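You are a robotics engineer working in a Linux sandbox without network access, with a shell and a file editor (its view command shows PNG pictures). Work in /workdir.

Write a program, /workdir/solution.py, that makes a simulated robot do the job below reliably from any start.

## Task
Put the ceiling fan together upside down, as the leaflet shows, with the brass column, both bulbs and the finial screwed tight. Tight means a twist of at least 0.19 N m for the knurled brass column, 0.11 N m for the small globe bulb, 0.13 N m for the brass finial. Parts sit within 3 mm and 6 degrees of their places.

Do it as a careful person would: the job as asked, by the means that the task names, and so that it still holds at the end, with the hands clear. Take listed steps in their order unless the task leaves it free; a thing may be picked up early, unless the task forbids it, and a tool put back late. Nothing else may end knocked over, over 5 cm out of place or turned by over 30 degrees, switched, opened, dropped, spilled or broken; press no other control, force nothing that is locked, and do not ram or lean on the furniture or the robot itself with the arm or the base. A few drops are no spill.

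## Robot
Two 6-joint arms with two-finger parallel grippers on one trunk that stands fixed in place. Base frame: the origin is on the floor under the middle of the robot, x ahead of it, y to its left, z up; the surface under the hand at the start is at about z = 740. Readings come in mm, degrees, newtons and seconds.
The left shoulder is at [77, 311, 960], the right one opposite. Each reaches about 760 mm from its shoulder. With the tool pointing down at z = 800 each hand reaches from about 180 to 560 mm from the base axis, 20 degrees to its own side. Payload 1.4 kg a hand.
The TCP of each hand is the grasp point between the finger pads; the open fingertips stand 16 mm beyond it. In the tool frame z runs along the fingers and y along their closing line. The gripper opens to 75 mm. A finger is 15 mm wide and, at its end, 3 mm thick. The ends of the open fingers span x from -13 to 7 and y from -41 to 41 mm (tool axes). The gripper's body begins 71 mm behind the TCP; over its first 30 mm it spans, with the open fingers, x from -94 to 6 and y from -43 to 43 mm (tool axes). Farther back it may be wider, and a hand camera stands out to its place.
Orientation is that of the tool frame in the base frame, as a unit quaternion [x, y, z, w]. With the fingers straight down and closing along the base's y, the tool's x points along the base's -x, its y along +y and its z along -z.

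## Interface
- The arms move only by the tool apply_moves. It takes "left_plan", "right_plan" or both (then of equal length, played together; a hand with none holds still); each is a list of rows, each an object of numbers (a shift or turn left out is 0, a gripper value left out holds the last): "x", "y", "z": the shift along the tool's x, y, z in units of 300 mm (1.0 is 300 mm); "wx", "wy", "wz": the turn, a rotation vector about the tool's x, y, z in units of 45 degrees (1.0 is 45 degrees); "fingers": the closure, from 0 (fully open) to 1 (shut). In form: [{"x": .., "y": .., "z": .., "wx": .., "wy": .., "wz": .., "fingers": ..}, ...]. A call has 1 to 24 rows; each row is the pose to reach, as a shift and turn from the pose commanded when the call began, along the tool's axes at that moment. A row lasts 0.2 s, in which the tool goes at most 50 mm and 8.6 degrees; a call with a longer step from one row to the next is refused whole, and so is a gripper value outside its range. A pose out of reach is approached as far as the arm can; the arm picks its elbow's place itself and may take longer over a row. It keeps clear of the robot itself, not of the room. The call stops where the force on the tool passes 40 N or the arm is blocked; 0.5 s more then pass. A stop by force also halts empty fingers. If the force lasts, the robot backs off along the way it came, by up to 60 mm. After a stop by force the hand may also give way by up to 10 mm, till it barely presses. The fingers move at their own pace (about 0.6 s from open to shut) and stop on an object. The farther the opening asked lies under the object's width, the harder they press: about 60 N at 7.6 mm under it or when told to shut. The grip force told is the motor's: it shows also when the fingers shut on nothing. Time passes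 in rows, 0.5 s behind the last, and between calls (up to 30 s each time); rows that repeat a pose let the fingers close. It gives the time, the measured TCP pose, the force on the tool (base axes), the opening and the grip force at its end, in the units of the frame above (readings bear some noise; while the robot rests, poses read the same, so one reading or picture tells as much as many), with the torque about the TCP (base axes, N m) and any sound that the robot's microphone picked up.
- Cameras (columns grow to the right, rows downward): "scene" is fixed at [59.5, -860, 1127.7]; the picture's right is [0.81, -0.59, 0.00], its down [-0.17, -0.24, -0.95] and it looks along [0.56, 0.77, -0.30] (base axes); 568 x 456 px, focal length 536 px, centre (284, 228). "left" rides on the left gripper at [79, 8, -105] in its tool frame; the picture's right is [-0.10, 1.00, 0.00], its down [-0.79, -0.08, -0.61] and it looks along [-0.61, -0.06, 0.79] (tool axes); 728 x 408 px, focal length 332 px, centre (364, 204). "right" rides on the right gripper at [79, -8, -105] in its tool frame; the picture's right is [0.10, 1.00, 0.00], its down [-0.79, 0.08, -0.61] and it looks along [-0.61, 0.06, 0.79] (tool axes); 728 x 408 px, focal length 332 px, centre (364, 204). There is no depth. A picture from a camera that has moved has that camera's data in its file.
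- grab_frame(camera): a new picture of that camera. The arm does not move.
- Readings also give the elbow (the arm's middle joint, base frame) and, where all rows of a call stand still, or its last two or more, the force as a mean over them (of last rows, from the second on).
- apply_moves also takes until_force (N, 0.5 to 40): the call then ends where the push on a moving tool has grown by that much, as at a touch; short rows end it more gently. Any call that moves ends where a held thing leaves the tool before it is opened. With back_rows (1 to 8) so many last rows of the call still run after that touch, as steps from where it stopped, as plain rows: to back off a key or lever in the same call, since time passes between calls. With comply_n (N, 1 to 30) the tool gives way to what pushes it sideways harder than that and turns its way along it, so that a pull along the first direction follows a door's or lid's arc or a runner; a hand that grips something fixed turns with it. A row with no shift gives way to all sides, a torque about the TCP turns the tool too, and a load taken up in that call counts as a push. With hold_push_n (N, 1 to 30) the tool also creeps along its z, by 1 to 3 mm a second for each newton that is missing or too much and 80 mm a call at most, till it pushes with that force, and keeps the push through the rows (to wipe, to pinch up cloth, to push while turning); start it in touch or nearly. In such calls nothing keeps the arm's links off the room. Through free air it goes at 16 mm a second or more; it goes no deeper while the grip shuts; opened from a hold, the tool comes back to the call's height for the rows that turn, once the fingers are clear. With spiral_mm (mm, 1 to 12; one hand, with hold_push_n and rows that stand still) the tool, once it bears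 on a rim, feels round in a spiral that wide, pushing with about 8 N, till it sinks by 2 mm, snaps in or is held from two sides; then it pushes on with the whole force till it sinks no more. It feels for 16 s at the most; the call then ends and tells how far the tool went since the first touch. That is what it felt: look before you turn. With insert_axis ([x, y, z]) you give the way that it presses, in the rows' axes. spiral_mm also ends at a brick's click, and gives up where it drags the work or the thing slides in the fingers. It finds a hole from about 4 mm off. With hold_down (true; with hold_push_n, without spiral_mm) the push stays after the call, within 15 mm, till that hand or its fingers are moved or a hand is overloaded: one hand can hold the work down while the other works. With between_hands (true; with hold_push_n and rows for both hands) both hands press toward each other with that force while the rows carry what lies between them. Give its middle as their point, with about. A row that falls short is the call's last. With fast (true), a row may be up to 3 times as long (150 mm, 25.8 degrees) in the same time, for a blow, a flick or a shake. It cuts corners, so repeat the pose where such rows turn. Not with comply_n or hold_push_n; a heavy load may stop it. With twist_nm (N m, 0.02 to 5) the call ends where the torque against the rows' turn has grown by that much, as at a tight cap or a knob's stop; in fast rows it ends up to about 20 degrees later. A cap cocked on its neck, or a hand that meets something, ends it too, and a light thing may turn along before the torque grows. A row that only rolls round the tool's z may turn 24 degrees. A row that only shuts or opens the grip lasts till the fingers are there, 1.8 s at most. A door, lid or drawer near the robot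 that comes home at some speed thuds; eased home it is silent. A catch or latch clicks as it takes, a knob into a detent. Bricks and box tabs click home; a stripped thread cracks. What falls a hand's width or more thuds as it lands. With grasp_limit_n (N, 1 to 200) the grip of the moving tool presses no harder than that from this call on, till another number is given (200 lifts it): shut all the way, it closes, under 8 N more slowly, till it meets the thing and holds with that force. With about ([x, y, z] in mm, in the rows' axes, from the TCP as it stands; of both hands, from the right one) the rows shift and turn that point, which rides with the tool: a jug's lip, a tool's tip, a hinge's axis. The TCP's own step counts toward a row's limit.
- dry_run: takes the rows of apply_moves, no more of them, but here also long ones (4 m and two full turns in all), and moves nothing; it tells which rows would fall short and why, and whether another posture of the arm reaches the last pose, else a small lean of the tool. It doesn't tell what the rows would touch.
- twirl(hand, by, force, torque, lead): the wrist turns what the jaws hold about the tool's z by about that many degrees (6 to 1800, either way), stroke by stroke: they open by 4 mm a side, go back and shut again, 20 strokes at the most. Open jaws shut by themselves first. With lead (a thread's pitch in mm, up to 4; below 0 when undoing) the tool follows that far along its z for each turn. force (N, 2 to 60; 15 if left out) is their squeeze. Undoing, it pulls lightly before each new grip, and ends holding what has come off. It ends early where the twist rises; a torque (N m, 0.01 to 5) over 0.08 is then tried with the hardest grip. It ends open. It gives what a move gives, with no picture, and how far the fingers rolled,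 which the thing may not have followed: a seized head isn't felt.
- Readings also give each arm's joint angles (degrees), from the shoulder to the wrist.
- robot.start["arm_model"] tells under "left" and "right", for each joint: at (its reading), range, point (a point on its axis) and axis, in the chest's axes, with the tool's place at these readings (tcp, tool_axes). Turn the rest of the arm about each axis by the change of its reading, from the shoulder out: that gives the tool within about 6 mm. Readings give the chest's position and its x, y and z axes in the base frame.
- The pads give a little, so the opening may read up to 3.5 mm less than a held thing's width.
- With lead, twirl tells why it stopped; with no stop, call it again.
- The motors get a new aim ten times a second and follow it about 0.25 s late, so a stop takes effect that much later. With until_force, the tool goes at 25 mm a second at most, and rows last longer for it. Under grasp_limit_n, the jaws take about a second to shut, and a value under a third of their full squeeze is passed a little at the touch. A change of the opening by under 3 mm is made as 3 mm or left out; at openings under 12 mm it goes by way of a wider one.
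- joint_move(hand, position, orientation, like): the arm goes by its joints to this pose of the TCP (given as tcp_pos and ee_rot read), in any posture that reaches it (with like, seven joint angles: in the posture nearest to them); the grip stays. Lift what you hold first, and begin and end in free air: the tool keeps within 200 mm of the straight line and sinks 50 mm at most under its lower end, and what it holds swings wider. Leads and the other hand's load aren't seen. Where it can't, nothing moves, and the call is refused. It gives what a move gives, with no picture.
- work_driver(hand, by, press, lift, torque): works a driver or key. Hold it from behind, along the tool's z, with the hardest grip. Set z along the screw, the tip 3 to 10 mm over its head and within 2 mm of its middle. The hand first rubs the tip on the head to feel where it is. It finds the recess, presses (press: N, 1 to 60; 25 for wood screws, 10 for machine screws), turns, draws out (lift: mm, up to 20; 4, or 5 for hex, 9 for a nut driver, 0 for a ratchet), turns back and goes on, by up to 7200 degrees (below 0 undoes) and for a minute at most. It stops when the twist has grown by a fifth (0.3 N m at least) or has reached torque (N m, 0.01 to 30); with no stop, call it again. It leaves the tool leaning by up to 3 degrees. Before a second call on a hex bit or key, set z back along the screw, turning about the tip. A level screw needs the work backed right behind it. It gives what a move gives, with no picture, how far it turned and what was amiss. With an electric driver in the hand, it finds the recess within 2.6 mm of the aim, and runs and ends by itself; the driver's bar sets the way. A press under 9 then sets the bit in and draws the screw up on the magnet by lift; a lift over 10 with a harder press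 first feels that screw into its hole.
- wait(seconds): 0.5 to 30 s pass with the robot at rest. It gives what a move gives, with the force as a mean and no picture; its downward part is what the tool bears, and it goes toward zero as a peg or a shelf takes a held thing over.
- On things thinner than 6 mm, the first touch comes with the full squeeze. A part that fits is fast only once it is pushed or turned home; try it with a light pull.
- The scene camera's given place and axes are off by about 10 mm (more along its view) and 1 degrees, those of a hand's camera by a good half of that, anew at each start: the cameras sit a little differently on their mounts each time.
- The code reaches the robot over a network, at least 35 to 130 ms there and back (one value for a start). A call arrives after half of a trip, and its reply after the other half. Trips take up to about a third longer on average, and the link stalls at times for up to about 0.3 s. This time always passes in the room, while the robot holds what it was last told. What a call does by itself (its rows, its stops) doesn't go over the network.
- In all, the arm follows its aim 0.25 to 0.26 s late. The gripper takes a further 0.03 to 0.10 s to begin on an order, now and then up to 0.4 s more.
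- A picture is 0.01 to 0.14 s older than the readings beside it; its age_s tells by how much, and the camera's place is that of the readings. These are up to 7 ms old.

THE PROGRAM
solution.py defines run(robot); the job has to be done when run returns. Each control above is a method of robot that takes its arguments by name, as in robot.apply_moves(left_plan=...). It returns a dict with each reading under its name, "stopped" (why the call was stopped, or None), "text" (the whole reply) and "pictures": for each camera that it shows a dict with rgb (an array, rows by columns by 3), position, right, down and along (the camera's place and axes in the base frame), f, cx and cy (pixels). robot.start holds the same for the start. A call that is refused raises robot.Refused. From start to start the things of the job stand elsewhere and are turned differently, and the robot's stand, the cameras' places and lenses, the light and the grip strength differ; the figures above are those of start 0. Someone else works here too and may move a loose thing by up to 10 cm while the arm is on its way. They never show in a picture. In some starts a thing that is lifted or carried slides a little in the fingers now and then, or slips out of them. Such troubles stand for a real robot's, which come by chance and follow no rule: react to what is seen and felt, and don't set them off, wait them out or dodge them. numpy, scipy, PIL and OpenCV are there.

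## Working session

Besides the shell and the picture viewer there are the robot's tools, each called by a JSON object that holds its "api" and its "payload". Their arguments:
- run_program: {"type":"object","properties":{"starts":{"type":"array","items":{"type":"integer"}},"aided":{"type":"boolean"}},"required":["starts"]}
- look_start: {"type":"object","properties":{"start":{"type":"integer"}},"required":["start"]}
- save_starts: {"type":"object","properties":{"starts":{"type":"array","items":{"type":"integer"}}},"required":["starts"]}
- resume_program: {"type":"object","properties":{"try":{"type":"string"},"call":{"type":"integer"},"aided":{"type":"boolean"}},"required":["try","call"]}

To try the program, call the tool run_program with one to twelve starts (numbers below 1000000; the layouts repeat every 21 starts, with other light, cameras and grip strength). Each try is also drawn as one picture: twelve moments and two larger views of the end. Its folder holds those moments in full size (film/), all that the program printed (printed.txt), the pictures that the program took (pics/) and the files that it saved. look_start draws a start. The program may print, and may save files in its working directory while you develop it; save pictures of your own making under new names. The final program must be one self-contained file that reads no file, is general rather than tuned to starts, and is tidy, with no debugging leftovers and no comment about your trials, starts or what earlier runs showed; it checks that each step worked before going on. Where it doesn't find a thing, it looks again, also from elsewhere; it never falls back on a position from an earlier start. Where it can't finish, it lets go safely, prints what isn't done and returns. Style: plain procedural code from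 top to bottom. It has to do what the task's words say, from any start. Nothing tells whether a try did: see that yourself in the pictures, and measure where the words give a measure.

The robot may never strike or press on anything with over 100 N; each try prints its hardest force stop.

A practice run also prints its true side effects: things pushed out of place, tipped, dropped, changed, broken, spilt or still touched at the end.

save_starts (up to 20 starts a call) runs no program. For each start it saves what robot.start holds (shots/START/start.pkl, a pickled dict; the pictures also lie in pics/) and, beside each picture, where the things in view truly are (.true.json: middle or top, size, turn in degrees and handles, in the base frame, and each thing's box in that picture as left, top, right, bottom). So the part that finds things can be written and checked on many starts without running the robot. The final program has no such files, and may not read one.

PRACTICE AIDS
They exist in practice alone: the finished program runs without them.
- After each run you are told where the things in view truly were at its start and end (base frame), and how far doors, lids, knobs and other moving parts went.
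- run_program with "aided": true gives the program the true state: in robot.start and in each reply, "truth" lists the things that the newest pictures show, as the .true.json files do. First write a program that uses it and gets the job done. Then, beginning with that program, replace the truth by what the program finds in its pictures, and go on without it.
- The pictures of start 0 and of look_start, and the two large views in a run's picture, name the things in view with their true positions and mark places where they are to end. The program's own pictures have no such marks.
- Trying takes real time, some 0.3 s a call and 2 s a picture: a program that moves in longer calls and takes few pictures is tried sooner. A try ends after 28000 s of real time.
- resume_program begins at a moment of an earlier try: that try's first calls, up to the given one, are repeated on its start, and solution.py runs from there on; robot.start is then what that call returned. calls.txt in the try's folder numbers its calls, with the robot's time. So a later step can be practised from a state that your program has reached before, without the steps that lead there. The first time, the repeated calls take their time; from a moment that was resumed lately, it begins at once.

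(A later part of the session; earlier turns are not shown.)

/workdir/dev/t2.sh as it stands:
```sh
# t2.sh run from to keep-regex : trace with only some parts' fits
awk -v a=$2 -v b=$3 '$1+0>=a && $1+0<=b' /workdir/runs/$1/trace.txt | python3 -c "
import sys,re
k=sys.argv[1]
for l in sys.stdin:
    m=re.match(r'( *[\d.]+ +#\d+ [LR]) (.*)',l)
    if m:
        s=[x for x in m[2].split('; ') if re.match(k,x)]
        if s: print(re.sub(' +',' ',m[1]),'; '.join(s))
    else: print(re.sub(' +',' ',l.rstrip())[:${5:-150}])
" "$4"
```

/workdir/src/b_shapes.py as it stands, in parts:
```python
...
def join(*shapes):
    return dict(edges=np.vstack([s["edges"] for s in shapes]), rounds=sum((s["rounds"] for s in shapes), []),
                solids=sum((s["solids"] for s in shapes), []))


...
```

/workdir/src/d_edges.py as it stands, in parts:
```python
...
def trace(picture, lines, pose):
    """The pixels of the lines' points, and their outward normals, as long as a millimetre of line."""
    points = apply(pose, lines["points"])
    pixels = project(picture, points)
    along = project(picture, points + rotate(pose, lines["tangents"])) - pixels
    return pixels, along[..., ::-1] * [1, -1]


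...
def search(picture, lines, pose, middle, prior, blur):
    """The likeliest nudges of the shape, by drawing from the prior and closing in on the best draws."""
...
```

View /workdir/v/m.png

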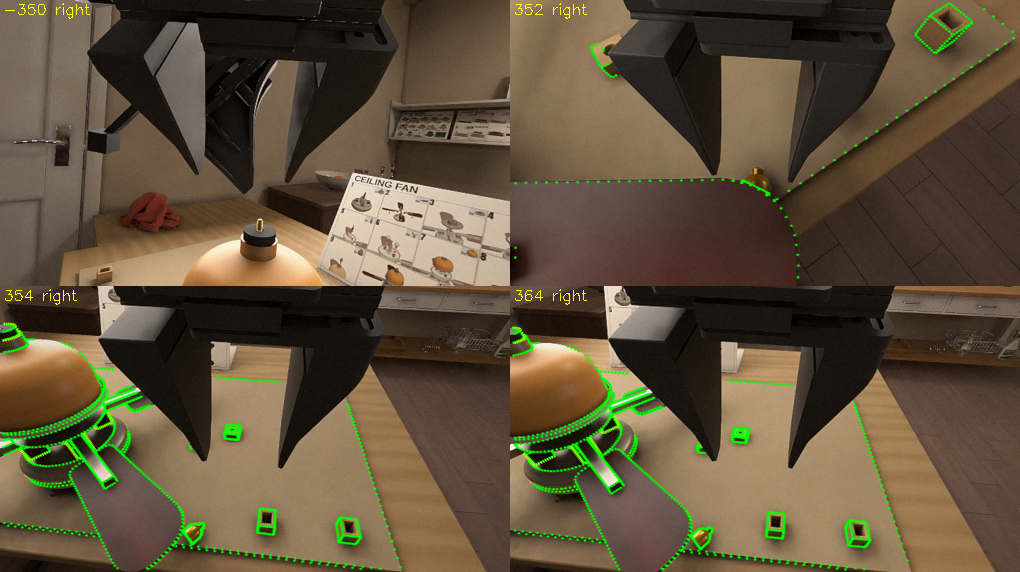

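```bash
cd /workdir; bash dev/t2.sh 019_start109 1465 1490 "finial|board|motor" 170; cat src/f_track.py
```

```text
1473.2 #352 R board 126/0.57[-0.8 -1.1 0.8]; finial 12/0.59[4.1 -4.8 -1.1]
1473.2 FAILED in take : the finial lies otherwise than it seemed
1473.2 > clear_hands
1473.2 #353 L motor 138/0.44; board 202/0.49
1479.2 #354 R motor 129/0.48[-0.7 0.9 0.7]; board 252/0.62; finial 32/0.22; finial 23/0.47[-5.2 1.2 3.4]
1479.2 > put_in finial
1479.2 = best_fitting_grasp 0.00 None
1479.2 = plan_move finial None ->
1479.2 FAILED in put_in : the finial is out of reach
1479.2 > clear_hands
1479.2 #355 L motor 137/0.45; board 203/0.50
1483.8 #356 R motor 135/0.48; board 251/0.62; finial 23/0.51[0.2 -0.1 0.7]
1483.8 > put_in finial
1483.8 = best_fitting_grasp 0.00 None
1483.8 = plan_move finial None ->
1483.8 FAILED in put_in : the finial is out of reach
1483.8 > clear_hands
1483.8 #357 L motor 137/0.44; board 203/0.50
1483.8 #358 R motor 137/0.48; board 251/0.62; finial 23/0.51
1483.8 > put_in finial
1483.8 = best_fitting_grasp 0.00 None
1483.8 = plan_move finial None ->
1483.8 FAILED in put_in : the finial is out of reach
1483.8 > clear_hands
1483.8 #359 L motor 138/0.44; board 203/0.51
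1483.8 #360 R motor 137/0.49; board 251/0.63; finial 23/0.52
1483.8 > put_in finial
1483.8 = best_fitting_grasp 0.00 None
1483.8 = plan_move finial None ->
1483.8 FAILED in put_in : the finial is out of reach
1483.8 > clear_hands
1483.8 #361 L motor 138/0.45; board 203/0.50
1483.8 #362 R motor 137/0.48; board 252/0.62; finial 23/0.50
1483.8 > put_in finial
1483.8 = best_fitting_grasp 0.00 None
1483.8 = plan_move finial None ->
1483.8 FAILED in put_in : the finial is out of reach
1483.8 > clear_hands
1483.8 #363 L motor 139/0.44; board 203/0.51
1483.8 #364 R motor 137/0.47; board 252/0.62; finial 23/0.50
1483.8 END ['paddle 2', 'paddle 1', 'paddle 3', 'paddle 4', 'cover', 'pan', 'column', 'bulb 1', 'bulb 2', 'shade', 'washer'] cpu 194 real 7895


# ---------------------------------------------------------------- keeping track
# One Kalman filter holds the errors of both arms, of the cameras' mounts and of every part's pose.
# Each frame rides on a parent: the world, a hand or another part. Its error is a nudge about its
# middle along the parent's axes. An arm's errors are, per joint, an offset, a flex under load
# and a play that changes as it moves, and then a shift and a tilt of its shoulder.

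ARM_MEAN = np.r_[[0, 0.2, 0.25, 0, 0, 0], [0, 0.055, -0.03, 0.45, 1, 0.3], np.zeros(6), [0, 0, -1.5, 0, -0.9]]
PLAY = np.array([0.06, 0.06, 0.08, 0.15, 0.15, 0.15])
ARM_SPREAD = np.r_[[0.5, 0.6, 0.6, 3, 1.5, 2], [0.01, 0.04, 0.08, 0.3, 0.7, 0.5], PLAY, [8, 6, 6, 0.2, 0.4]]


def reserve(name, spread):
    """Gives a name its share of the filter, with errors that are independent of all others."""
    if name not in job.slots:
        job.slots[name] = slice(len(job.cov), len(job.cov) + len(spread))
        job.cov = np.pad(job.cov, (0, len(spread)))
    slot = job.slots[name]
    job.cov[slot] = job.cov[:, slot] = 0
    job.cov[slot, slot] = np.diag(np.square(spread))


def attach(name, parent, pose, spread):
    """Says where a frame is on its parent, and how far off that may be."""
    job.frames[name] = (parent, pose)
    reserve(name, spread)


def loosen(name, spread):
    """Allows for a frame having moved by about so much."""
    slot = job.slots[name]
    job.cov[slot, slot] += np.diag(np.square(spread))


def middle_of(name):
    return MIDDLES.get(kind_of(name), 0 * Z)


def parts():
    return [name for name in job.frames if kind_of(name) in SHAPES]


def riders(parent):
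    return [name for name in parts() if job.frames[name][0] == parent]


def load_torques(hand, poses):
    """The joint torques from the weight of what the hand holds."""
    torques = 0 * poses[..., :6, 0, 0]
    for name in riders(hand):
        point = apply(poses[..., 6, :, :] @ job.frames[name][1], middle_of(name))
        torques = torques + joint_torques(poses, point, -WEIGHTS[kind_of(name)] * Z)
    return torques


def weight_torques(hand, angles):
    """The joint torques from the weight of the arm and its load."""
    poses = link_poses(hand, angles)
    return (load_torques(hand, poses) + joint_torques(poses, apply(poses[..., 6, :, :], [-35, 0, -120]), -9 * Z)
            + joint_torques(poses, poses[..., 3, :3, 3], -12 * Z) * [1, 1, 1, 0, 0, 0])


def angle_errors(hand, angles):
    offsets, flex, play = job.errors[hand][:18].reshape(3, 6)
    return offsets + flex * weight_torques(hand, angles) + play


def base_error(hand):
    return nudge(np.r_[job.errors[hand][18:], 0], SHOULDERS[hand])


def true_links(hand, angles):
    """Where the links truly are when the joints read these angles."""
    return base_error(hand) @ link_poses(hand, angles + angle_errors(hand, angles))


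def angles_for(hand, tool):
    """What the joints have to read for the tool to be truly at this pose."""
    angles = joint_angles(hand, inv(base_error(hand)) @ tool)
    return angles - angle_errors(hand, angles - job.errors[hand][:6])


def twist_map(pose):
    """Turns a small nudge along a pose's axes and about its origin into one in the base frame."""
    axes = pose[:3, :3]
    return np.block([[axes, np.radians(np.cross(pose[:3, 3], axes.T)).T], [0 * axes, axes]])


def pose_of_frame(name):
    if name in HANDS:
        return true_links(name, job.angles[name])[6]
    if name == "world":
        return np.eye(4)
    if name not in job.frames:
        raise Failed("the %s is not where it was" % name)
    return pose_of_frame(job.frames[name][0]) @ job.frames[name][1]


def rates_of(name):
    """How a frame moves with each error in the filter."""
    if name == "world":
        return np.zeros((6, len(job.cov)))
    if name in HANDS:
        poses, rates = true_links(name, job.angles[name]), rates_of("world")
        twists = np.c_[np.radians(np.cross(poses[:6, :3, 3], joint_axes(poses))), joint_axes(poses)].T
        flexes, base = twists * weight_torques(name, job.angles[name]), twist_map(shift(SHOULDERS[name]))
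        rates[:, job.slots[name]] = np.c_[twists, flexes, twists, base[:, :5]]
        return rates
    parent, pose = job.frames[name]
    rates = rates_of(parent)
    rates[:, job.slots[name]] = twist_map(pose_of_frame(parent) @ shift(apply(pose, middle_of(name))))
    return rates


def correct(errors):
    for hand in HANDS:
        job.errors[hand] = job.errors[hand] + errors[job.slots[hand]]
    for name, (parent, pose) in job.frames.items():
        job.frames[name] = (parent, nudge(errors[job.slots[name]], apply(pose, middle_of(name))) @ pose)


def take_readings(reply):
    """Notes a reply's readings. The finely read TCP sharpens the rounded angles."""
    job.reply = reply
    for hand in HANDS:
        read = np.delete(reply[hand + "_joint angles"], 2) - [0, 0, 0, 0, 90, 0]
        angles = read * ([-1, 1, 1, 1, -1, -1] if hand == "left" else 1)
        poses = link_poses(hand, angles)
        rates = np.radians(np.cross(joint_axes(poses), poses[6, :3, 3] - poses[:6, :3, 3]))
        angles += rates @ np.linalg.solve(rates.T @ rates + np.eye(3), reply[hand + "_tcp_pos"] - poses[6, :3, 3])
        kept = np.exp(-max(0, np.abs(angles - job.angles.get(hand, angles)).max() - 0.2) / 12)
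        play = job.slots[hand].start + np.arange(12, 18)
        job.errors[hand][12:18] *= kept
        job.cov[play] *= kept
        job.cov[:, play] *= kept
        job.cov[play, play] += (1 - kept ** 2) * PLAY ** 2
        job.angles[hand] = angles


def opening_of(hand):
    return int(round(job.reply[hand + "_opening"]))


def bodies_of(hand, opening=None):
    """The shapes that move with an arm, each with the number of its link and its pose on that link."""
    gripper = gripper_shape(opening_of(hand) if opening is None else int(opening))
    return ([(shape, link, np.eye(4)) for link, shape in [*ARM_SHAPES.items(), (6, WRISTS[hand]), (6, gripper)]]
            + [(SHAPES[kind_of(name)], 6, job.frames[name][1]) for name in riders(hand)])


def arm_shapes(hand):
    links = true_links(hand, job.angles[hand])
    return [(shape, links[link] @ pose) for shape, link, pose in bodies_of(hand)[:5]]


def blinds_for(camera, name):
    """What may hide a part from a camera, in the base frame."""
    blinds = [(SHAPES[kind_of(other)], pose_of_frame(other), -0.4) for other in parts() if other != name]
    for hand in HANDS:
        blinds += [(*arm_shapes(hand)[4], 1.0)] if hand == camera else [(*body, 2.0) for body in arm_shapes(hand)]
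    return blinds


def view_of(camera, name):
    """A part's shape, its pose and its blinds, in the camera's frame. A hand's name means its fingers."""
    back = inv(pose_of_frame(camera + " camera"))
    if name in HANDS:
        return finger_outline(name, opening_of(name)), back @ pose_of_frame(name), []
    blinds = [(shape, back @ pose, margin) for shape, pose, margin in blinds_for(camera, name)]
    return SHAPES[kind_of(name)], back @ pose_of_frame(name), blinds


def fit(picture, camera, name):
    """Fits a part to the picture within what is known of its place, and learns nothing yet."""
    shape, pose, blinds = view_of(camera, name)
    middle = apply(pose, middle_of(name))
    rates = inv(twist_map(pose_of_frame(camera + " camera") @ shift(middle)))
    rates = rates @ (rates_of(name) - rates_of(camera + " camera"))
    ray, far = unit(middle), length(middle)
    prior = rates @ job.cov @ rates.T + np.diag([(0.0006 * far) ** 2] * 3 + [0.25 ** 2] * 3)
    prior[:3, :3] += np.outer(ray, ray) * (0.005 * far) ** 2
    six, posterior, amount, share = align(picture, shape, pose, middle, prior, blinds)
    return SimpleNamespace(six=six, gain=job.cov @ rates.T @ inv(prior), narrowed=prior - posterior, amount=amount,
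                           share=share, evidence=amount * (share - 0.3) - six @ inv(prior) @ six / 8)


def sight(picture, camera, name, enough=0.4):
    """Looks for a part about where it should be, and learns from it if it is there."""
    for attempt in range(2):
        seen = fit(picture, camera, name)
        if seen.share < enough:
            break
        correct(seen.gain @ seen.six)
        if attempt or max(length(seen.six[:3]) / 8, length(seen.six[3:]) / 4) < 1:
            job.cov = job.cov - seen.gain @ seen.narrowed @ seen.gain.T
            job.cov = (job.cov + job.cov.T) / 2
            break
    return seen


def try_places(picture, camera, name, places, favour=0.0):
    """Attaches a part at that (parent, pose, spread) which fits the picture best, and returns the fit.

    The first place is favoured by a share of its lines.
    """
    fits = []
    for place in places:
        attach(name, *place)
        fits.append(fit(picture, camera, name))
    best = int(np.argmax([seen.evidence + favour * seen.amount * (seen is fits[0]) for seen in fits]))
    attach(name, *places[best])
    return fits[best]


def begin_tracking(start):
    job.slots, job.frames, job.angles, job.cov = {}, {}, {}, np.zeros((0, 0))
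    job.errors = {hand: ARM_MEAN.copy() for hand in HANDS}
    for hand in HANDS:
        reserve(hand, ARM_SPREAD)
        attach(hand + " camera", hand, nominal_mount(hand), [5, 4, 6, 0.45, 0.45, 0.45])
    attach("board", "world", shift(560, -25, FELT), [45, 45, 0.01, 0.001, 0.001, 2])
    take_readings(start)
    for hand in HANDS:
        sight(prepare(start["pictures"][hand]), hand, hand)
```

```bash
cd /workdir; for s in 102 103 109; do echo == $s; grep -n "Trying" runs/019_start$s/printed.txt; done; awk '/put_in shade/{p=1} /put_in washer/{p=0} p' runs/019_start103/trace.txt | grep -E "line_up|sink|rub|lower|look_twice|FAILED|let_go|close_on|best_fit|> " | cut -c1-150 | sed 's/  */ /g' | head -70
```

```text
== 102
1:Trying again at 428 s, as the bulb 1 is not where it was.
3:Trying again at 1075 s, as the bulb 1 lies otherwise than it seemed.
6:Trying again at 1367 s, as the shade lies otherwise than it seemed.
7:Trying again at 1423 s, as the shade won't go down.
== 103
4:Trying again at 1346 s, as the shade won't go down.
5:Trying again at 1450 s, as the shade won't go down.
== 109
4:Trying again at 1339 s, as the shade won't go down.
5:Trying again at 1473 s, as the finial lies otherwise than it seemed.
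6:Trying again at 1479 s, as the finial is out of reach.
7:Trying again at 1484 s, as the finial is out of reach.
8:Trying again at 1484 s, as the finial is out of reach.
9:Trying again at 1484 s, as the finial is out of reach.
1285.5 > put_in shade
1285.5 = best_fitting_grasp 0.53 right [771 -474 851 15 111 -10]
1285.5 > take right shade [-8 2 102 15 111 -10]
1304.5 = close_on F[-1.1 0.1 0.1] M[-0.07 -0.1 -0.04] o36.2 g57 [91.8 0.1 44.6 -14.7 -110.9 10.1] motor[479 -1 835] y6 t0 shade[776 -477 801] y-63 t
1318.7 > enter right shade [480 0 887 0 0 54]
1322.7 = look_twice [0.5 -1.5 53.1 1.4 -2.2 0] F[-0.7 -0.8 -2.3] M[-0.03 0.04 -0.02] o36.2 g57
1326.0 = look_twice [-0.3 -0.4 42.1 0.4 -0.7 0] F[-0.9 -0.9 -2.3] M[0.02 0.01 0.02] o36.2 g57
1326.0 = line_up [-0.3 -0.4 42.1 0.4 -0.7 0] F[-0.9 -0.9 -2.3] M[0.02 0.01 0.02] o36.2 g57
1328.8 = sink [0.9 -0.4 31.1 -0.3 0.4 0] F[-0.4 0.8 -2.2] M[0.01 0.02 0.04] o36.2 g58
1330.6 = sink [0.7 -0.2 31 -0.3 0.4 0] F[-0.1 -0.2 -1.5] M[0.04 0 0.03] o36.2 g57
1330.6 = look_twice [1 0.1 31 -0.4 0.5 0] F[-0.1 -0.2 -1.5] M[0.04 0 0.03] o36.2 g57
1333.9 = look_twice [2.7 2.1 29.4 1.6 -2.4 0] F[-6.7 -4.6 4.6] M[0.01 -0.02 -0.01] o36.2 g57
1336.8 = look_twice [1.5 0.7 28.7 1.6 -2.4 0] F[-7.3 -5.4 5.6] M[-0.02 0.02 0] o36.2 g57
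1341.9 = look_twice [0.5 0.7 4.7 -1.6 2.1 0] F[-5 -4 6.5] M[-0.06 -0.05 -0.01] o36.2 g56
1345.8 = look_twice [0.5 0.9 4.8 -1.8 2 0] F[-4 -2.1 8.6] M[0.05 -0.13 -0.16] o36.2 g56
1345.8 FAILED in lower : the shade won't go down
1345.8 > clear_hands 
1350.9 > lay_down right shade [779 -475 751 0 0 -2]
1377.8 > put_in shade
1377.8 = best_fitting_grasp 0.66 right [767 -474 852 14 111 -10]
1377.8 > take right shade [-8 2 102 15 111 -10]
1394.3 = close_on F[-0.6 -0.2 0.1] M[0.08 -0.03 0.06] o36.2 g57 [92.8 0.3 45.3 -14.6 -111 10.2] motor[479 0 835] y6 t0 shade[773 -479 801] y-62 t0
1408.8 > enter right shade [480 0 887 0 0 54]
1413.0 = look_twice [-1.3 -2.1 52.1 1.2 -2.2 0] F[1.4 0.2 -1.8] M[0.04 0.02 -0.01] o36.2 g57
1418.8 = look_twice [0.4 -1.2 43.1 0.6 -1 0] F[0 -1.1 -2.1] M[0 0.02 0.01] o36.2 g57
1434.1 = line_up [-0.7 -0.2 43.4 0.5 -1 0] F[0.5 1.3 -2] M[0.03 0.02 0.03] o36.2 g57
1436.3 = sink [0.9 0.8 29.7 -0.4 0.3 0] F[0.3 0.2 -2.4] M[0 0.02 0.02] o36.2 g57
1436.3 = look_twice [0.8 0.7 29.7 -0.6 0.5 0] F[0.3 0.2 -2.4] M[0 0.02 0.02] o36.2 g57
1439.6 = look_twice [2.7 2.6 29.5 1.7 -2.2 0] F[-6.7 -5.2 3.8] M[-0.01 -0.02 0.01] o36.2 g57
1442.5 = look_twice [1.9 2 28.9 1.7 -2.2 0] F[-7.1 -4.1 5.7] M[-0.04 0.01 -0.03] o36.2 g57
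1445.3 = look_twice [1.1 1 28.2 1.6 -2.1 0] F[-5.9 -4.2 6.8] M[0 -0.01 -0.02] o36.2 g57
1450.3 = look_twice [0.2 1 3.4 -0.9 2.2 0] F[-4.3 -4.4 9.8] M[-0.01 -0.13 -0.09] o36.2 g57
1450.3 FAILED in lower : the shade won't go down
1450.3 > clear_hands 
1455.3 > lay_down right shade [545 -451 749 0 0 -17]
1481.5 > put_in shade
1481.5 = best_fitting_grasp 0.98 right [537 -451 852 16 119 -9]
1481.5 > take right shade [-7 2 103 16 119 -9]
1495.3 = close_on F[0 -0.2 -0.2] M[0.03 -0.01 0.01] o37.2 g56 [86.1 -0.2 57.8 -15.7 -119.3 8.9] motor[480 0 835] y6 t0 shade[542 -454 801] y-79 t0
1507.9 > enter right shade [481 1 887 0 0 54]
1512.2 = look_twice [-0.1 -1.7 44.9 1 -1.4 0] F[-0.7 -1 -2.1] M[0.01 -0.01 -0.01] o37.2 g56
1515.7 = look_twice [-1.1 -1.8 44.5 0.7 -1.1 0] F[-0.1 -0.9 -2.4] M[0.01 -0.04 0] o37.2 g57
1518.7 = line_up [-1.2 -0.7 45.7 0.9 -1.3 0] F[-0.1 0.1 -1.9] M[0 -0.02 -0.01] o37.2 g57
1520.9 = sink [0.8 -0.2 29.5 -0.1 0.3 0] F[0.1 -0.6 -1.3] M[0.01 0.02 0] o37.2 g57
1520.9 = look_twice [0.8 0 29.2 -0.1 0.4 0] F[0.1 -0.6 -1.3] M[0.01 0.02 0] o37.2 g57
1524.1 = look_twice [0.5 1.5 28.7 1.3 -1.7 0] F[-5.4 -3.7 4.6] M[-0.02 0.03 0] o37.2 g57
1527.0 = look_twice [0.9 0.5 28.4 1.4 -1.9 0] F[-5.4 -4 5] M[-0.02 0.03 0.01] o37.2 g57
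1532.1 = look_twice [0.4 0.8 -0.7 0.1 0 0] F[-3 -1.3 4.5] M[0 -0.27 -0.09] o37.2 g57
1532.1 = lower [0.4 0.8 -0.7 0.1 0 0] F[-3 -1.3 4.5] M[0 -0.27 -0.09] o37.2 g57
1537.6 = let_go [0 0.7 -0.7 0.2 -0.4 0] F[0.7 0.9 0.7] M[0.01 0.01 0.03] o50.2 g0 motor[480 0 835] y6 t0 shade[480 1 939] y-23 t0
```

```bash
cd /workdir; grep -n -A22 "shade" src/c_parts.py | sed -n 1,80p; cat src/h_move.py
```

```text
62:    shade=join(lathe([(77.8, 0), (77.9, 25), (77.3, 45), (70.8, 63), (57.2, 78), (31.1, 87), (18.8, 89.9)],
63-                     sharp=(0,), step=5), cylinder(18.85, 89.9, 104.1), circle(3.15, 104.1)),
64-    washer=join(cylinder(17, 0, 8.8, tone=-1), circle(4.1, 8.8)),
65-    finial=join(lathe([(12, 0), (12, 14), (8.5, 19.7), (3.9, 22.3)], sharp=(0,), step=2), circle(4.15, 0, (0, -1)),
66-                lathe([(3.9, 22.6), (4.6, 25.9), (0.5, 29.6)], step=2)))
67-MIDDLES = dict(board=0 * Z, motor=85 * Z, paddle=80 * X, pan=15 * Z, bulb=36 * Z, cover=20 * Z, column=35 * Z,
68:               shade=85 * Z, washer=4.4 * Z, finial=9 * Z)
69:WEIGHTS = dict(paddle=0.9, cover=1.4, pan=1.6, column=0.9, bulb=0.2, shade=1.4, washer=0.1, finial=0.4)
70-
71-
72-def kind_of(name):
73-    return name.split()[0]
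74-
75-
76-def mirror(hand):
77-    return np.array([1, 1 if hand == "left" else -1, 1])
78-
79-
80-def nominal_mount(hand):
81-    """The pose of the hand's camera in the tool's frame."""
82-    side = mirror(hand)[1]
83-    mount = shift(79, 8 * side, -105)
84-    axes = np.c_[[-0.1 * side, 1, 0], [-0.79, -0.08 * side, -0.61], [-0.61, -0.06 * side, 0.79]]
85-    mount[:3, :3] = Rotation.from_matrix(axes).as_matrix()
86-    return mount
87-
88-
89-def finger_outline(hand, opening):
90-    """The lines of the open fingers as the hand's own camera sees them, each with the finger on one side."""
91-    runs = [(1, [(4.8, 2, 15.9), (4.8, 6.9, -11.1), (5, 21.8, -47.1), (3.4, 23.8, -51), (2.7, 24.2, -65)]),


# ---------------------------------------------------------------- moving the soft arms
# A joint is a spring with friction, so its aim has to lead the wanted angle: by the friction
# in the direction of motion, by its speed, and by the torque that it is to give.

STIFFNESS = np.array([1.4, 1.4, 1.4, 0.175, 0.175, 0.175])      # N m per degree
FRICTION = np.array([0.5, 0.05, 0.3, 0.65, 0.62, 0.6])          # degrees
LOAD_FRICTION = np.array([0, 0.155, 0.13, 0.15, 0.15, 0])       # degrees per N m
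SAG = np.array([0, -0.15, -0.2, 0.1, 0, 0])                     # degrees
LEAD = np.array([0.06, 0.06, 0.06, 0.18, 0.2, 0.2])             # seconds
ROW = 0.2                                                       # seconds


def tool_of(hand):
    return pose_of_frame(hand)


def aim_at_rest(hand):
    """Makes the commanded pose known again, by commanding the one that the hand has."""
    pose = link_poses(hand, job.angles[hand])[6]
    job.aims[hand] = pose
    try:
        take_readings(job.robot.joint_move(hand=hand, position=pose[:3, 3].tolist(),
                                           orientation=Rotation.from_matrix(pose[:3, :3]).as_quat().tolist()))
    except job.robot.Refused:
        pass


def play(hand, aims):
    """Sends joint aims as rows, adding rows where a step would be too long."""
    poses = [job.aims[hand]]
    for pose in link_poses(hand, np.clip(aims, LOWEST - [0, 0, 7, 0, 0, 0], HIGHEST))[:, 6]:
        step = six_of(inv(poses[-1]) @ pose)
        count = int(max(length(step[:3]) / 48, length(step[3:]) / 8.3)) + 1
        poses += [poses[-1] @ nudge(step * k / count) for k in range(1, count)] + [pose]
    for first in range(1, len(poses), 24):
        rows = six_of(inv(poses[first - 1]) @ np.array(poses[first:first + 24])) / [300, 300, 300, 45, 45, 45]
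        plan = [dict(zip(("x", "y", "z", "wx", "wy", "wz"), row)) for row in rows.tolist()]
        try:
            take_readings(job.robot.apply_moves(**{hand + "_plan": plan}))
        except job.robot.Refused as refusal:
            raise Failed("a move of the %s arm was refused: %s" % (hand, refusal))
        job.aims[hand] = poses[first + len(plan) - 1]
        if job.reply["stopped"] or "out of reach" in job.reply["text"]:
            reason = job.reply["stopped"] or "it fell short of its aim"
            job.berth += 10 * ("other arm" in job.reply["text"])
            aim_at_rest(hand)
            raise Failed("the %s arm was stopped: %s" % (hand, reason))


def drive(hand, angles, push=0 * Z, twist=0.0, free=True):
    """Takes the joints through one posture a row, pressing with a force and a twist about the vertical.

    It leaves them at rest. After a free move it learns how much more lead each joint needs hereabouts.
    """
    moves = np.diff(np.vstack([job.angles[hand], angles]), axis=0)
    sides, run = np.sign(moves.round(3)) * (np.abs(moves).sum(0) > 0.15), np.abs(moves[0])
    for k in range(1, len(sides)):
        sides[k] = np.where(sides[k], sides[k], sides[k - 1])
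        run = np.abs(moves[k]) + run * (sides[k] == sides[k - 1])
    more = job.more_lead[hand] * np.exp(-np.abs(angles - job.angles[hand]) / 30)[:, None]
    poses = link_poses(hand, angles)
    torques = joint_torques(poses, poses[:, 6, :3, 3], push[..., None, :], twist * Z) - load_torques(hand, poses)
    resting = angles + torques / STIFFNESS + SAG + more.mean(1)
    friction = FRICTION + LOAD_FRICTION * np.abs(weight_torques(hand, angles)) + (more[:, 1] - more[:, 0]) / 2
    moving = resting + friction * sides
    speeds = (moves + np.vstack([moves[1:], np.zeros(6)])) / 2 / ROW
    job.more_lead[hand] = more[-1]
    play(hand, np.vstack([moving + LEAD * speeds, moving[-1], moving[-1], resting[-1]]))
    if free:
        short = (angles[-1] - job.angles[hand]).clip(-0.7, 0.7) * (run > 0.55)
        more[-1, (sides[-1] > 0) * 1, range(6)] += short * [0.6, 0.7, 0.7, 0.4, 0.4, 0.5]
        job.more_lead[hand] = more[-1].clip(-1, 1)


def follow(hand, path, pace=1.0, **options):
    """Moves through a path of postures, easing in and out."""
    corners = np.vstack([job.angles[hand], path])
    path = np.vstack([corners[0]] + [between(a, b, 2.0) for a, b in zip(corners, corners[1:])])
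    tools = link_poses(hand, path)[:, 6]
    steps = six_of(inv(tools[:-1]) @ tools[1:])
    rows = np.maximum.reduce([length(steps[:, :3]) / 34, length(steps[:, 3:]) / 6.5, np.abs(np.diff(path, axis=0)).max(1) / 8])
    gone = np.r_[0, np.cumsum(rows + 1e-6)] / pace
    count = int(gone[-1]) + 2
    speed = np.minimum(np.minimum(np.arange(count) + 0.7, np.arange(count)[::-1] + 0.5) / 2, 1)
    marks = np.cumsum(speed) / speed.sum() * gone[-1]
    drive(hand, np.array([np.interp(marks, gone, joint) for joint in path.T]).T, **options)


def settle(hand, goal, joints=(0, 1, 2, 3, 4, 5)):
    """Backs these joints off and brings them to a nearby goal from above, the same way each time."""
    chosen = np.isin(range(6), joints)
    backs = np.outer([0.8, 1, 1, 0.55, 0.2, 0], [0.6, 0.8, 0.8, 1.2, 1.1, 1.1])
    drive(hand, np.where(chosen, goal - backs, job.angles[hand]))


def slide(hand, tool, pace=0.5, **options):
    """Moves the tool straight to a pose."""
    follow(hand, angles_for(hand, straight(tool_of(hand), tool)), pace, **options)


def travel(hand, angles):
    if np.abs(angles - job.angles[hand]).max() > 0.5:
        follow(hand, route(hand, angles), free=False)


def pause(seconds=0.5):
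    take_readings(job.robot.wait(seconds=seconds))


def set_fingers(hand, opening, squeeze=200):
    take_readings(job.robot.apply_moves(**{hand + "_plan": [dict(fingers=1 - opening / 75)]}, grasp_limit_n=squeeze))


def picture_from(hand):
    return prepare(job.robot.grab_frame(camera=hand)["pictures"][hand])


def viewpoint(hand, target, score, scene, distances, pitches, swept=()):
    """A posture from which the hand's camera has a free view of the target points, and that scores well."""
    middle = target.mean(0)
    yaw, pitch, distance = (a.ravel() for a in np.meshgrid(
        heading(middle - SHOULDERS[hand]) + np.arange(-90, 91, 15), pitches, distances))
    tools = tool_pose(0 * Z, yaw, pitch)
    eyes = middle - rotate(tools, [-0.37, 0, 0.93]) * distance[:, None]
    tools[:, :3, 3] = eyes - rotate(tools, job.frames[hand + " camera"][1][:3, 3])
    angles = angles_for(hand, tools)
    scores = score(eyes) - np.abs(angles - job.angles[hand]).max(1) / 400
    order = np.flatnonzero(leeway(angles) > 4)
    best = (-np.inf, None)
    for k in order[np.argsort(-scores[order])]:
        if scores[k] > best[0] and clearance(hand, angles[k], [*scene, *swept]) >= 25:
            behind = np.zeros(len(target), bool)
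            for shape, pose in scene:
                behind |= hidden(apply(inv(pose), target), apply(inv(pose), eyes[k]), shape, -0.5)
            best = max(best, (scores[k] - 2 * behind.mean(), angles[k]), key=lambda pair: pair[0])
    return best[1]
```

```bash
cd /workdir; cat > dev/b3.py <<'EOF'
import re,sys,glob
part=sys.argv[1]
for f in sorted(glob.glob('/workdir/runs/%s_start*/trace.txt'%sys.argv[2])):
    on=False;out=[]
    for l in open(f):
        if re.search('> enter \w+ %s'%part,l): on=True;out.append('\n  '+l.split()[3][0].upper())
        elif re.search('let_go|FAILED',l):
            if on: out.append('FAIL' if 'FAILED' in l else 'ok')
            on=False
        elif on:
            m=re.search(r'= (sink|rub|look_twice) \[(\S+) (\S+) (\S+) (\S+) (\S+) \S+\] F\[(\S+) (\S+) (\S+)\]',l)
            if m and float(m[4])<float(sys.argv[3]): out.append('%s%s(%.0f/%.0f)'%(m[1][0],m[4],(float(m[7])**2+float(m[8])**2)**.5,float(m[9])))
    print(f.split('/')[3],' '.join(out))
EOF
python dev/b3.py shade "01[789]" 40 | grep -v "^01.*[0-9] $"; sed -n 1,61p src/c_parts.py
```

```text
  R s27.8(2/-2) l27.7(2/-2) l-1.7(2/1) ok
  R s29.1(2/-2) l29.3(2/-2) l0(4/2) ok
  R s27.4(1/-1) l27.4(1/-1) l-1.7(0/-1) ok
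  R s29.2(1/-3) l29.3(1/-3) l-0.7(5/2) ok
  R s30.6(1/-2) l30.6(1/-2) l-1.6(0/0) ok
  R s29.3(1/-1) l29.4(1/-1) l28.8(8/5) l28.5(7/6) l27.7(8/7) l3.4(5/9) FAIL 
  R s28.6(0/-2) l28.5(0/-2) l27.5(8/7) l27.4(7/7) l-1(1/1) ok
  R s29.7(1/-2) l29.9(1/-2) l28.5(7/5) l11.8(0/-0) l-0.1(1/1) ok
  R l39.9(2/-2) s30.5(2/-3) l30.1(2/-3) l29.6(6/5) l29.3(7/5) l0.4(2/-0) ok
  R s29.1(1/-2) l28.5(1/-2) l-2.6(1/-1) ok
  R s29.4(1/-3) l29.6(1/-3) l-0.7(4/2) ok
  R s29.2(1/-2) l29.3(1/-2) l-1.8(3/2) ok
  R s30.6(1/-2) l30.6(1/-2) l0.1(5/2) ok
  R s30.2(1/-2) l30.4(1/-2) l28.6(8/3) l28.4(8/6) l27.9(9/6) l2.8(7/9) FAIL 
  R s29(0/-2) l28.8(0/-2) l-0.7(1/0) ok
  R s31.1(1/-2) s31(0/-2) l31(0/-2) l29.4(8/5) l28.7(9/6) l4.7(6/6) l4.8(5/9) FAIL 
  R s29.7(0/-2) l29.7(0/-2) l29.5(8/4) l28.9(8/6) l28.2(7/7) l3.4(6/10) FAIL 
  R s29.5(1/-1) l29.2(1/-1) l28.7(7/5) l28.4(7/5) l-0.7(3/4) ok
  R s29.7(1/-1) l30.1(1/-1) l29.6(7/5) l29.2(8/6) l28.7(8/8) l4.1(4/9) FAIL 
  R s30(1/-1) l29.8(1/-1) l0.3(2/1) ok
  R s30(2/-2) l30.1(2/-2) l-1.4(3/1) ok
  R s30.3(1/-2) l30.4(1/-2) l-2(1/0) ok
  R s30.1(1/-1) l30.2(1/-1) l-1.3(0/0) ok
  R s29.8(1/-2) l29.6(1/-2) l27.6(7/5) l-1.2(4/4) ok
  R s30.7(0/-0) l30.4(0/-0) l-1.5(3/2) ok
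  R s30.4(1/-2) l30.6(1/-2) l-0.6(2/0) ok
  R s28.5(1/-2) l28.4(1/-2) l28.1(8/6) l27.8(8/6) l27.5(7/9) l-1.5(3/2) ok
  R s30.3(0/-3) l30.7(0/-3) l30(7/4) l29.6(7/5) l-0.6(4/5) ok


# ---------------------------------------------------------------- the parts and the hands
# A round part has its origin at the middle of its lower end, as it sits in the fan.

TABLE, FELT = 740.0, 749.0
SOCKET_AT, SOCKET_TOP, COLLAR_TOP, SPINDLE_TOP, STUD_TOP = 52.0, 85.5, 100.6, 160.0, 172.0
LAMP_AT, LAMP_TOP = 47.1, 24.9
DOWEL = np.array([-190.0, 45, 0])


def motor_shape():
    socket = join(block(-13.7, 13.7, 12.7, 61.9, SOCKET_TOP, tone=-1), outline(rectangle(-9.2, 9.2, 7.8, SOCKET_TOP)))
    return join(bulk(lathe([(66.5, 0), (86.2, 20), (86.2, 43), (70.1, 61.9)])),
                circle(86.2, 29, (1, 0), step=6), circle(86.2, 36.7, (1, 0), step=6),
                circle(70.1, 61.9, step=5), cylinder(20, 61.9, COLLAR_TOP),
                *[moved(socket, spin(Z, angle) @ shift(SOCKET_AT * X)) for angle in (45, 135, 225, 315)],
                block(-5.87, 5.87, 5.87, COLLAR_TOP, 157.6, tone=-1),
                lathe([(4.4, SPINDLE_TOP), (4.4, STUD_TOP)], sharp=(1,)))


def paddle_shape():
    """Its origin is where the peg leaves the bar, which runs along x."""
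    root = 10.7 * toward(np.array([180, 210, 240, 270])) + [63.3, -23.7, 0]
    tip = 34.6 * toward(np.array([270, 292, 315, 338, 360])) + [222.5, -10, 0]
    half = np.vstack([root, tip])
    rim = np.vstack([half, half[::-1] * [1, -1, 1]])
    blade = moved(prism(rim - 3.8 * Z, rim, step=5, sides=False), shift(-0.85 * Z) @ spin(X, 11.6))
    bar = prism(rectangle(-9.6, 126.6, 8.6, 0), rectangle(-9.2, 126.2, 8.2, 12.3))
    return join(bar, block(-8, 8, 6.5, -20, 0), blade)


def pan_shape():
    lamp = join(cylinder(10.2, 3, LAMP_TOP, tone=-1), circle(7.4, LAMP_TOP))
    return join(bulk(cylinder(83.3, 0, 3)), circle(83.3, 11.2, (1, 0), (0, 1), step=5), circle(83.3, 0, (1, 0), step=5),
                block(-16, 16, 16, 3, 25.9), outline(rectangle(-6.1, 6.1, 6.1, 25.9)),
                moved(lamp, shift(LAMP_AT * Y)), moved(lamp, shift(-LAMP_AT * Y)))


def bulb_shape():
    globe = 16 * toward(np.arange(-30, 91, 10))[:, :2] + [0, 38.6]
    body = join(lathe([(5.3, 1), (5.3, 11)], sharp=(0,)), bulk(lathe([(5.3, 11), (6.9, 18.3)])),
                lathe([(6.9, 18.3), globe[0]]), bulk(lathe(globe)))
    return dict(body, balls=[(38.6 * Z, 16)])


def board_shape():
    """The felt board, with the stands and blocks on it; its origin is at the middle of its top."""
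    stand = block(-13.9, 13.9, 12.5, 0, 24.4)
    rest = join(block(-14.8, 14.8, 14.8, 0, 15.8), circle(6.6, 15.8))
    return join(block(-245, 245, 520, -9, 0, step=12, solid=False),
                *[moved(stand, shift(-200.3, y, 0)) for y in (-450, -325, 325, 450)],
                moved(rest, shift(-40, -170, 0)), moved(rest, shift(0, -235, 0)),
                moved(bulk(cylinder(4, 0, 8)), shift(DOWEL)))


SHAPES = dict(
    board=board_shape(), motor=motor_shape(), paddle=paddle_shape(), pan=pan_shape(), bulb=bulb_shape(),
    cover=join(lathe([(67.9, 0), (67.9, 2.8), (28.4, 10.8)], step=4), circle(67.9, 2.8, step=5),
               cylinder(27, 10.8, 33.8), circle(9.5, 33.8)),
    column=join(lathe([(12.05, 0), (12.05, 54.3), (10.5, 56)], sharp=(0, 2)), lathe([(2.74, 56), (2.74, 99.5), (1.5, 100.9)])),/workdir/dev/b3.py:6: SyntaxWarning: invalid escape sequence '\w'
  if re.search('> enter \w+ %s'%part,l): on=True;out.append('\n  '+l.split()[3][0].upper())
```

```bash
cd /workdir; sed -i "s/re.search('> enter/re.search(r'> enter/" dev/b3.py; for p in cover:72 pan:38 washer:20; do echo == $p; python dev/b3.py ${p%:*} "019" ${p#*:} | grep -v "^01.*[0-9] $" | cut -c1-170; done; echo; python dev/b3.py paddle 019 21 | grep -v "^01.*[0-9] $" | awk 'NF>6' | cut -c1-200
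```

```text
== cover:72
  R s64.5(1/-2) l64.6(1/-2) l0.5(0/-1) ok
  R s64.3(0/-1) l64.4(0/-1) l0.7(3/2) ok
  R s67.1(1/-1) s66.3(1/-2) l66.9(1/-2) l0.9(0/-0) ok
  R s64.6(1/-1) l65.3(1/-1) l0.8(1/-1) ok
  L s65(1/-2) l65.1(1/-2) l0.6(1/1) ok
  R s64.6(0/-2) l64.9(0/-2) l0.8(2/2) ok
  R s65.1(1/-1) l65.1(1/-1) l0.7(1/0) ok
  R s63.7(0/-1) l64.2(0/-1) l0.6(1/-1) ok
  R s65.1(0/-1) l65.2(0/-1) l1(1/-1) ok
  L s65(2/-2) l65.2(2/-2) l0.7(4/3) ok
  R s63.3(1/-3) l63.4(1/-3) l0.8(3/1) ok
  L s63.2(0/-2) l63.3(0/-2) l1(0/0) ok
== pan:38
  L s29.3(1/-1) l29.4(1/-1) l0.9(1/0) ok
  L s33.3(1/-1) s33.2(1/-2) l33.1(1/-2) l0.6(1/1) ok
  L s31(1/-2) l30.9(1/-2) l0.8(2/3) ok
  L s28.4(1/-3) l28.3(1/-3) l0.4(1/2) ok
  L s31.6(0/-2) l31.4(0/-2) l0.6(3/2) ok
  L s28.9(0/-2) l28.7(0/-2) l0.4(1/1) ok
  L s32.1(1/-2) l32.1(1/-2) l0.5(1/4) ok
  L s31.1(1/-2) l31.4(1/-2) l0.4(4/2) ok
  L s30.3(1/-2) l30.4(1/-2) l0.4(3/3) ok
  L s29.6(0/-2) l29.6(0/-2) l0.4(2/3) ok
  L s29.9(0/-2) l29.9(0/-2) l0.8(2/3) ok
  L s30.7(1/-3) l31.1(1/-3) l1.3(1/1) ok
== washer:20
  L s17.3(1/-0) s17.3(1/-1) r12.2(1/0) l12.1(1/0) l-0.6(0/0) ok
  L s14.4(2/-1) l14.1(2/-1) l-0.9(1/-0) ok
  L s12.4(1/-1) l12.7(1/-1) l-1(0/1) ok
  L s12.5(1/0) l12.6(1/0) l-0.4(1/1) ok
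  R s11.9(1/-0) l11.8(1/-0) l-0.6(0/2) ok
  R s11(1/-1) l10.5(1/-1) l-1.1(1/-1) ok
  L s14.6(3/-1) l14.8(3/-1) l-0.9(1/1) ok
  L s13.9(1/0) l13.9(1/0) l-0.7(1/0) ok
  R s17.2(1/-0) s17.2(1/0) r11(1/-0) l10.8(1/-0) l-0.9(1/0) ok
  L s12.8(1/-1) l12.8(1/-1) l-0.6(2/0) ok
  L s16.8(1/0) s16.8(2/0) r7.5(1/-0) l7.5(1/-0) l-0.9(1/0) ok
  L s13.6(2/-0) l13.5(2/-0) l-0.2(2/-0) ok

  R s17.2(1/-1) s16.8(3/-2) r11.6(1/-1) l11.6(1/-1) l0.8(1/2) ok 
  R s16.7(2/-0) s16.7(1/-0) r11.5(1/-1) l11.6(1/-1) l0.7(1/0) ok 
  R s18.1(1/-0) s16.4(1/-1) l17.1(1/-1) s14.3(1/-1) l14.9(1/-1) l0.9(1/4) ok 
```

```bash
cd /workdir; grep -h "Trying" runs/019_start*/printed.txt | sed 's/Trying again at [0-9]* s, as //' | sort | uniq -c | sort -rn; for s in 100 ; do bash dev/t2.sh 019_start$s 70 175 "B1|B2" 170; done
```

```text
      8 the finial is out of reach.
      4 the shade won't go down.
      4 the bulb 1 is not where it was.
      2 the right arm was stopped: it fell short of its aim.
      2 the bulb 1 lies otherwise than it seemed.
      1 the washer lies otherwise than it seemed.
      1 the shade lies otherwise than it seemed.
      1 the left arm was stopped: it fell short of its aim.
      1 the finial lies otherwise than it seemed.
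      1 the fingers did not get the paddle 4.
      1 the cover is not where it was.
      1 the bulb 2 lies otherwise than it seemed.
      1 something lies where the paddle 4 was to go.
 74.2 = plan_move bulb 1 right -> [392 -466 754 -44 64 59]
 74.2 > take right bulb 1 [0 1 43 156 15 45]
 85.4 #17 R B1 36/0.52[-0.7 -0.2 -1]
 89.0 #18 R B1 36/0.42
 91.2 #19 R B1 36/0.25
 93.4 #20 R B1 36/0.27
 95.6 #21 R B1 36/0.12
 95.6 FAILED in take : the bulb 1 is not where it was
 95.6 > clear_hands
 98.4 #22 L B2 9/0.42
 103.2 #23 R B2 11/0.69
 103.2 = plan_move bulb 1 right -> [391 -465 754 -44 64 59]
 103.2 > take right bulb 1 [0 1 43 167 7 36]
 109.7 #24 R B1 36/0.51[5.2 -0.1 -10.5]
 114.0 #25 R B1 36/0.25
 116.2 #26 R B1 36/0.04
 116.2 FAILED in take : the bulb 1 is not where it was
 116.2 > clear_hands
 119.3 #27 L B2 9/0.43
 124.2 #28 R B2 11/0.62
 124.2 = plan_move bulb 1 right -> [391 -465 754 -44 64 59]
 124.2 > take right bulb 1 [-1 1 43 156 15 45]
 130.7 #29 R B1 36/0.18
 130.7 = forget bulb 1
 130.7 FAILED in take : the bulb 1 is not where it was
 130.7 > clear_hands
 130.7 #30 L B2 9/0.44
 138.6 #31 R B2 12/0.62
 143.3 #32 R B1 53/0.60[-0.6 -0.6 -1.9]
 143.3 = plan_move bulb 1 None ->
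 143.3 = plan_move finial right -> [394 -324 761 -45 82 45]
 143.3 > take right finial [-8 1 14 136 9 105]
 149.7 #33 R B1 38/0.56; B2 52/0.72
 159.3 = close_on F[0 -0.1 0] M[0.02 -0.01 0] o22.8 g40 [-9.7 -1.9 12.4 -135.8 -9.3 -105.3] motor[555 -70 835] y177 t0 finial[408 -229 761] y139 t90
 161.5 > lay_down right finial [394 -324 761 -45 82 45]
```

```bash
cd /workdir; grep -E "bulb 1|B1" runs/019_start100/trace.txt | grep -E "plan_move|take|close_on|FAILED|lay_down|best_fit" | cut -c1-220 | sed 's/  */ /g' | tail -12; cd dev; python show.py 019_start100 "17,19,21,24,26,29" 0.7 3 "(160,100,560,400)"
```

```text
 95.6 FAILED in take : the bulb 1 is not where it was
 103.2 = plan_move bulb 1 right -> [391 -465 754 -44 64 59]
 103.2 > take right bulb 1 [0 1 43 167 7 36]
 116.2 FAILED in take : the bulb 1 is not where it was
 124.2 = plan_move bulb 1 right -> [391 -465 754 -44 64 59]
 124.2 > take right bulb 1 [-1 1 43 156 15 45]
 130.7 FAILED in take : the bulb 1 is not where it was
 143.3 = plan_move bulb 1 None -> 
 313.1 = plan_move bulb 1 right -> [421 -380 754 -34 68 45]
 313.1 > take right bulb 1 [-11 4 34 30 49 6]
 338.1 > lay_down right bulb 1 [421 -380 754 -34 68 45]
1178.7 > take right bulb 1 [-4 0 39 0 116 0]
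```

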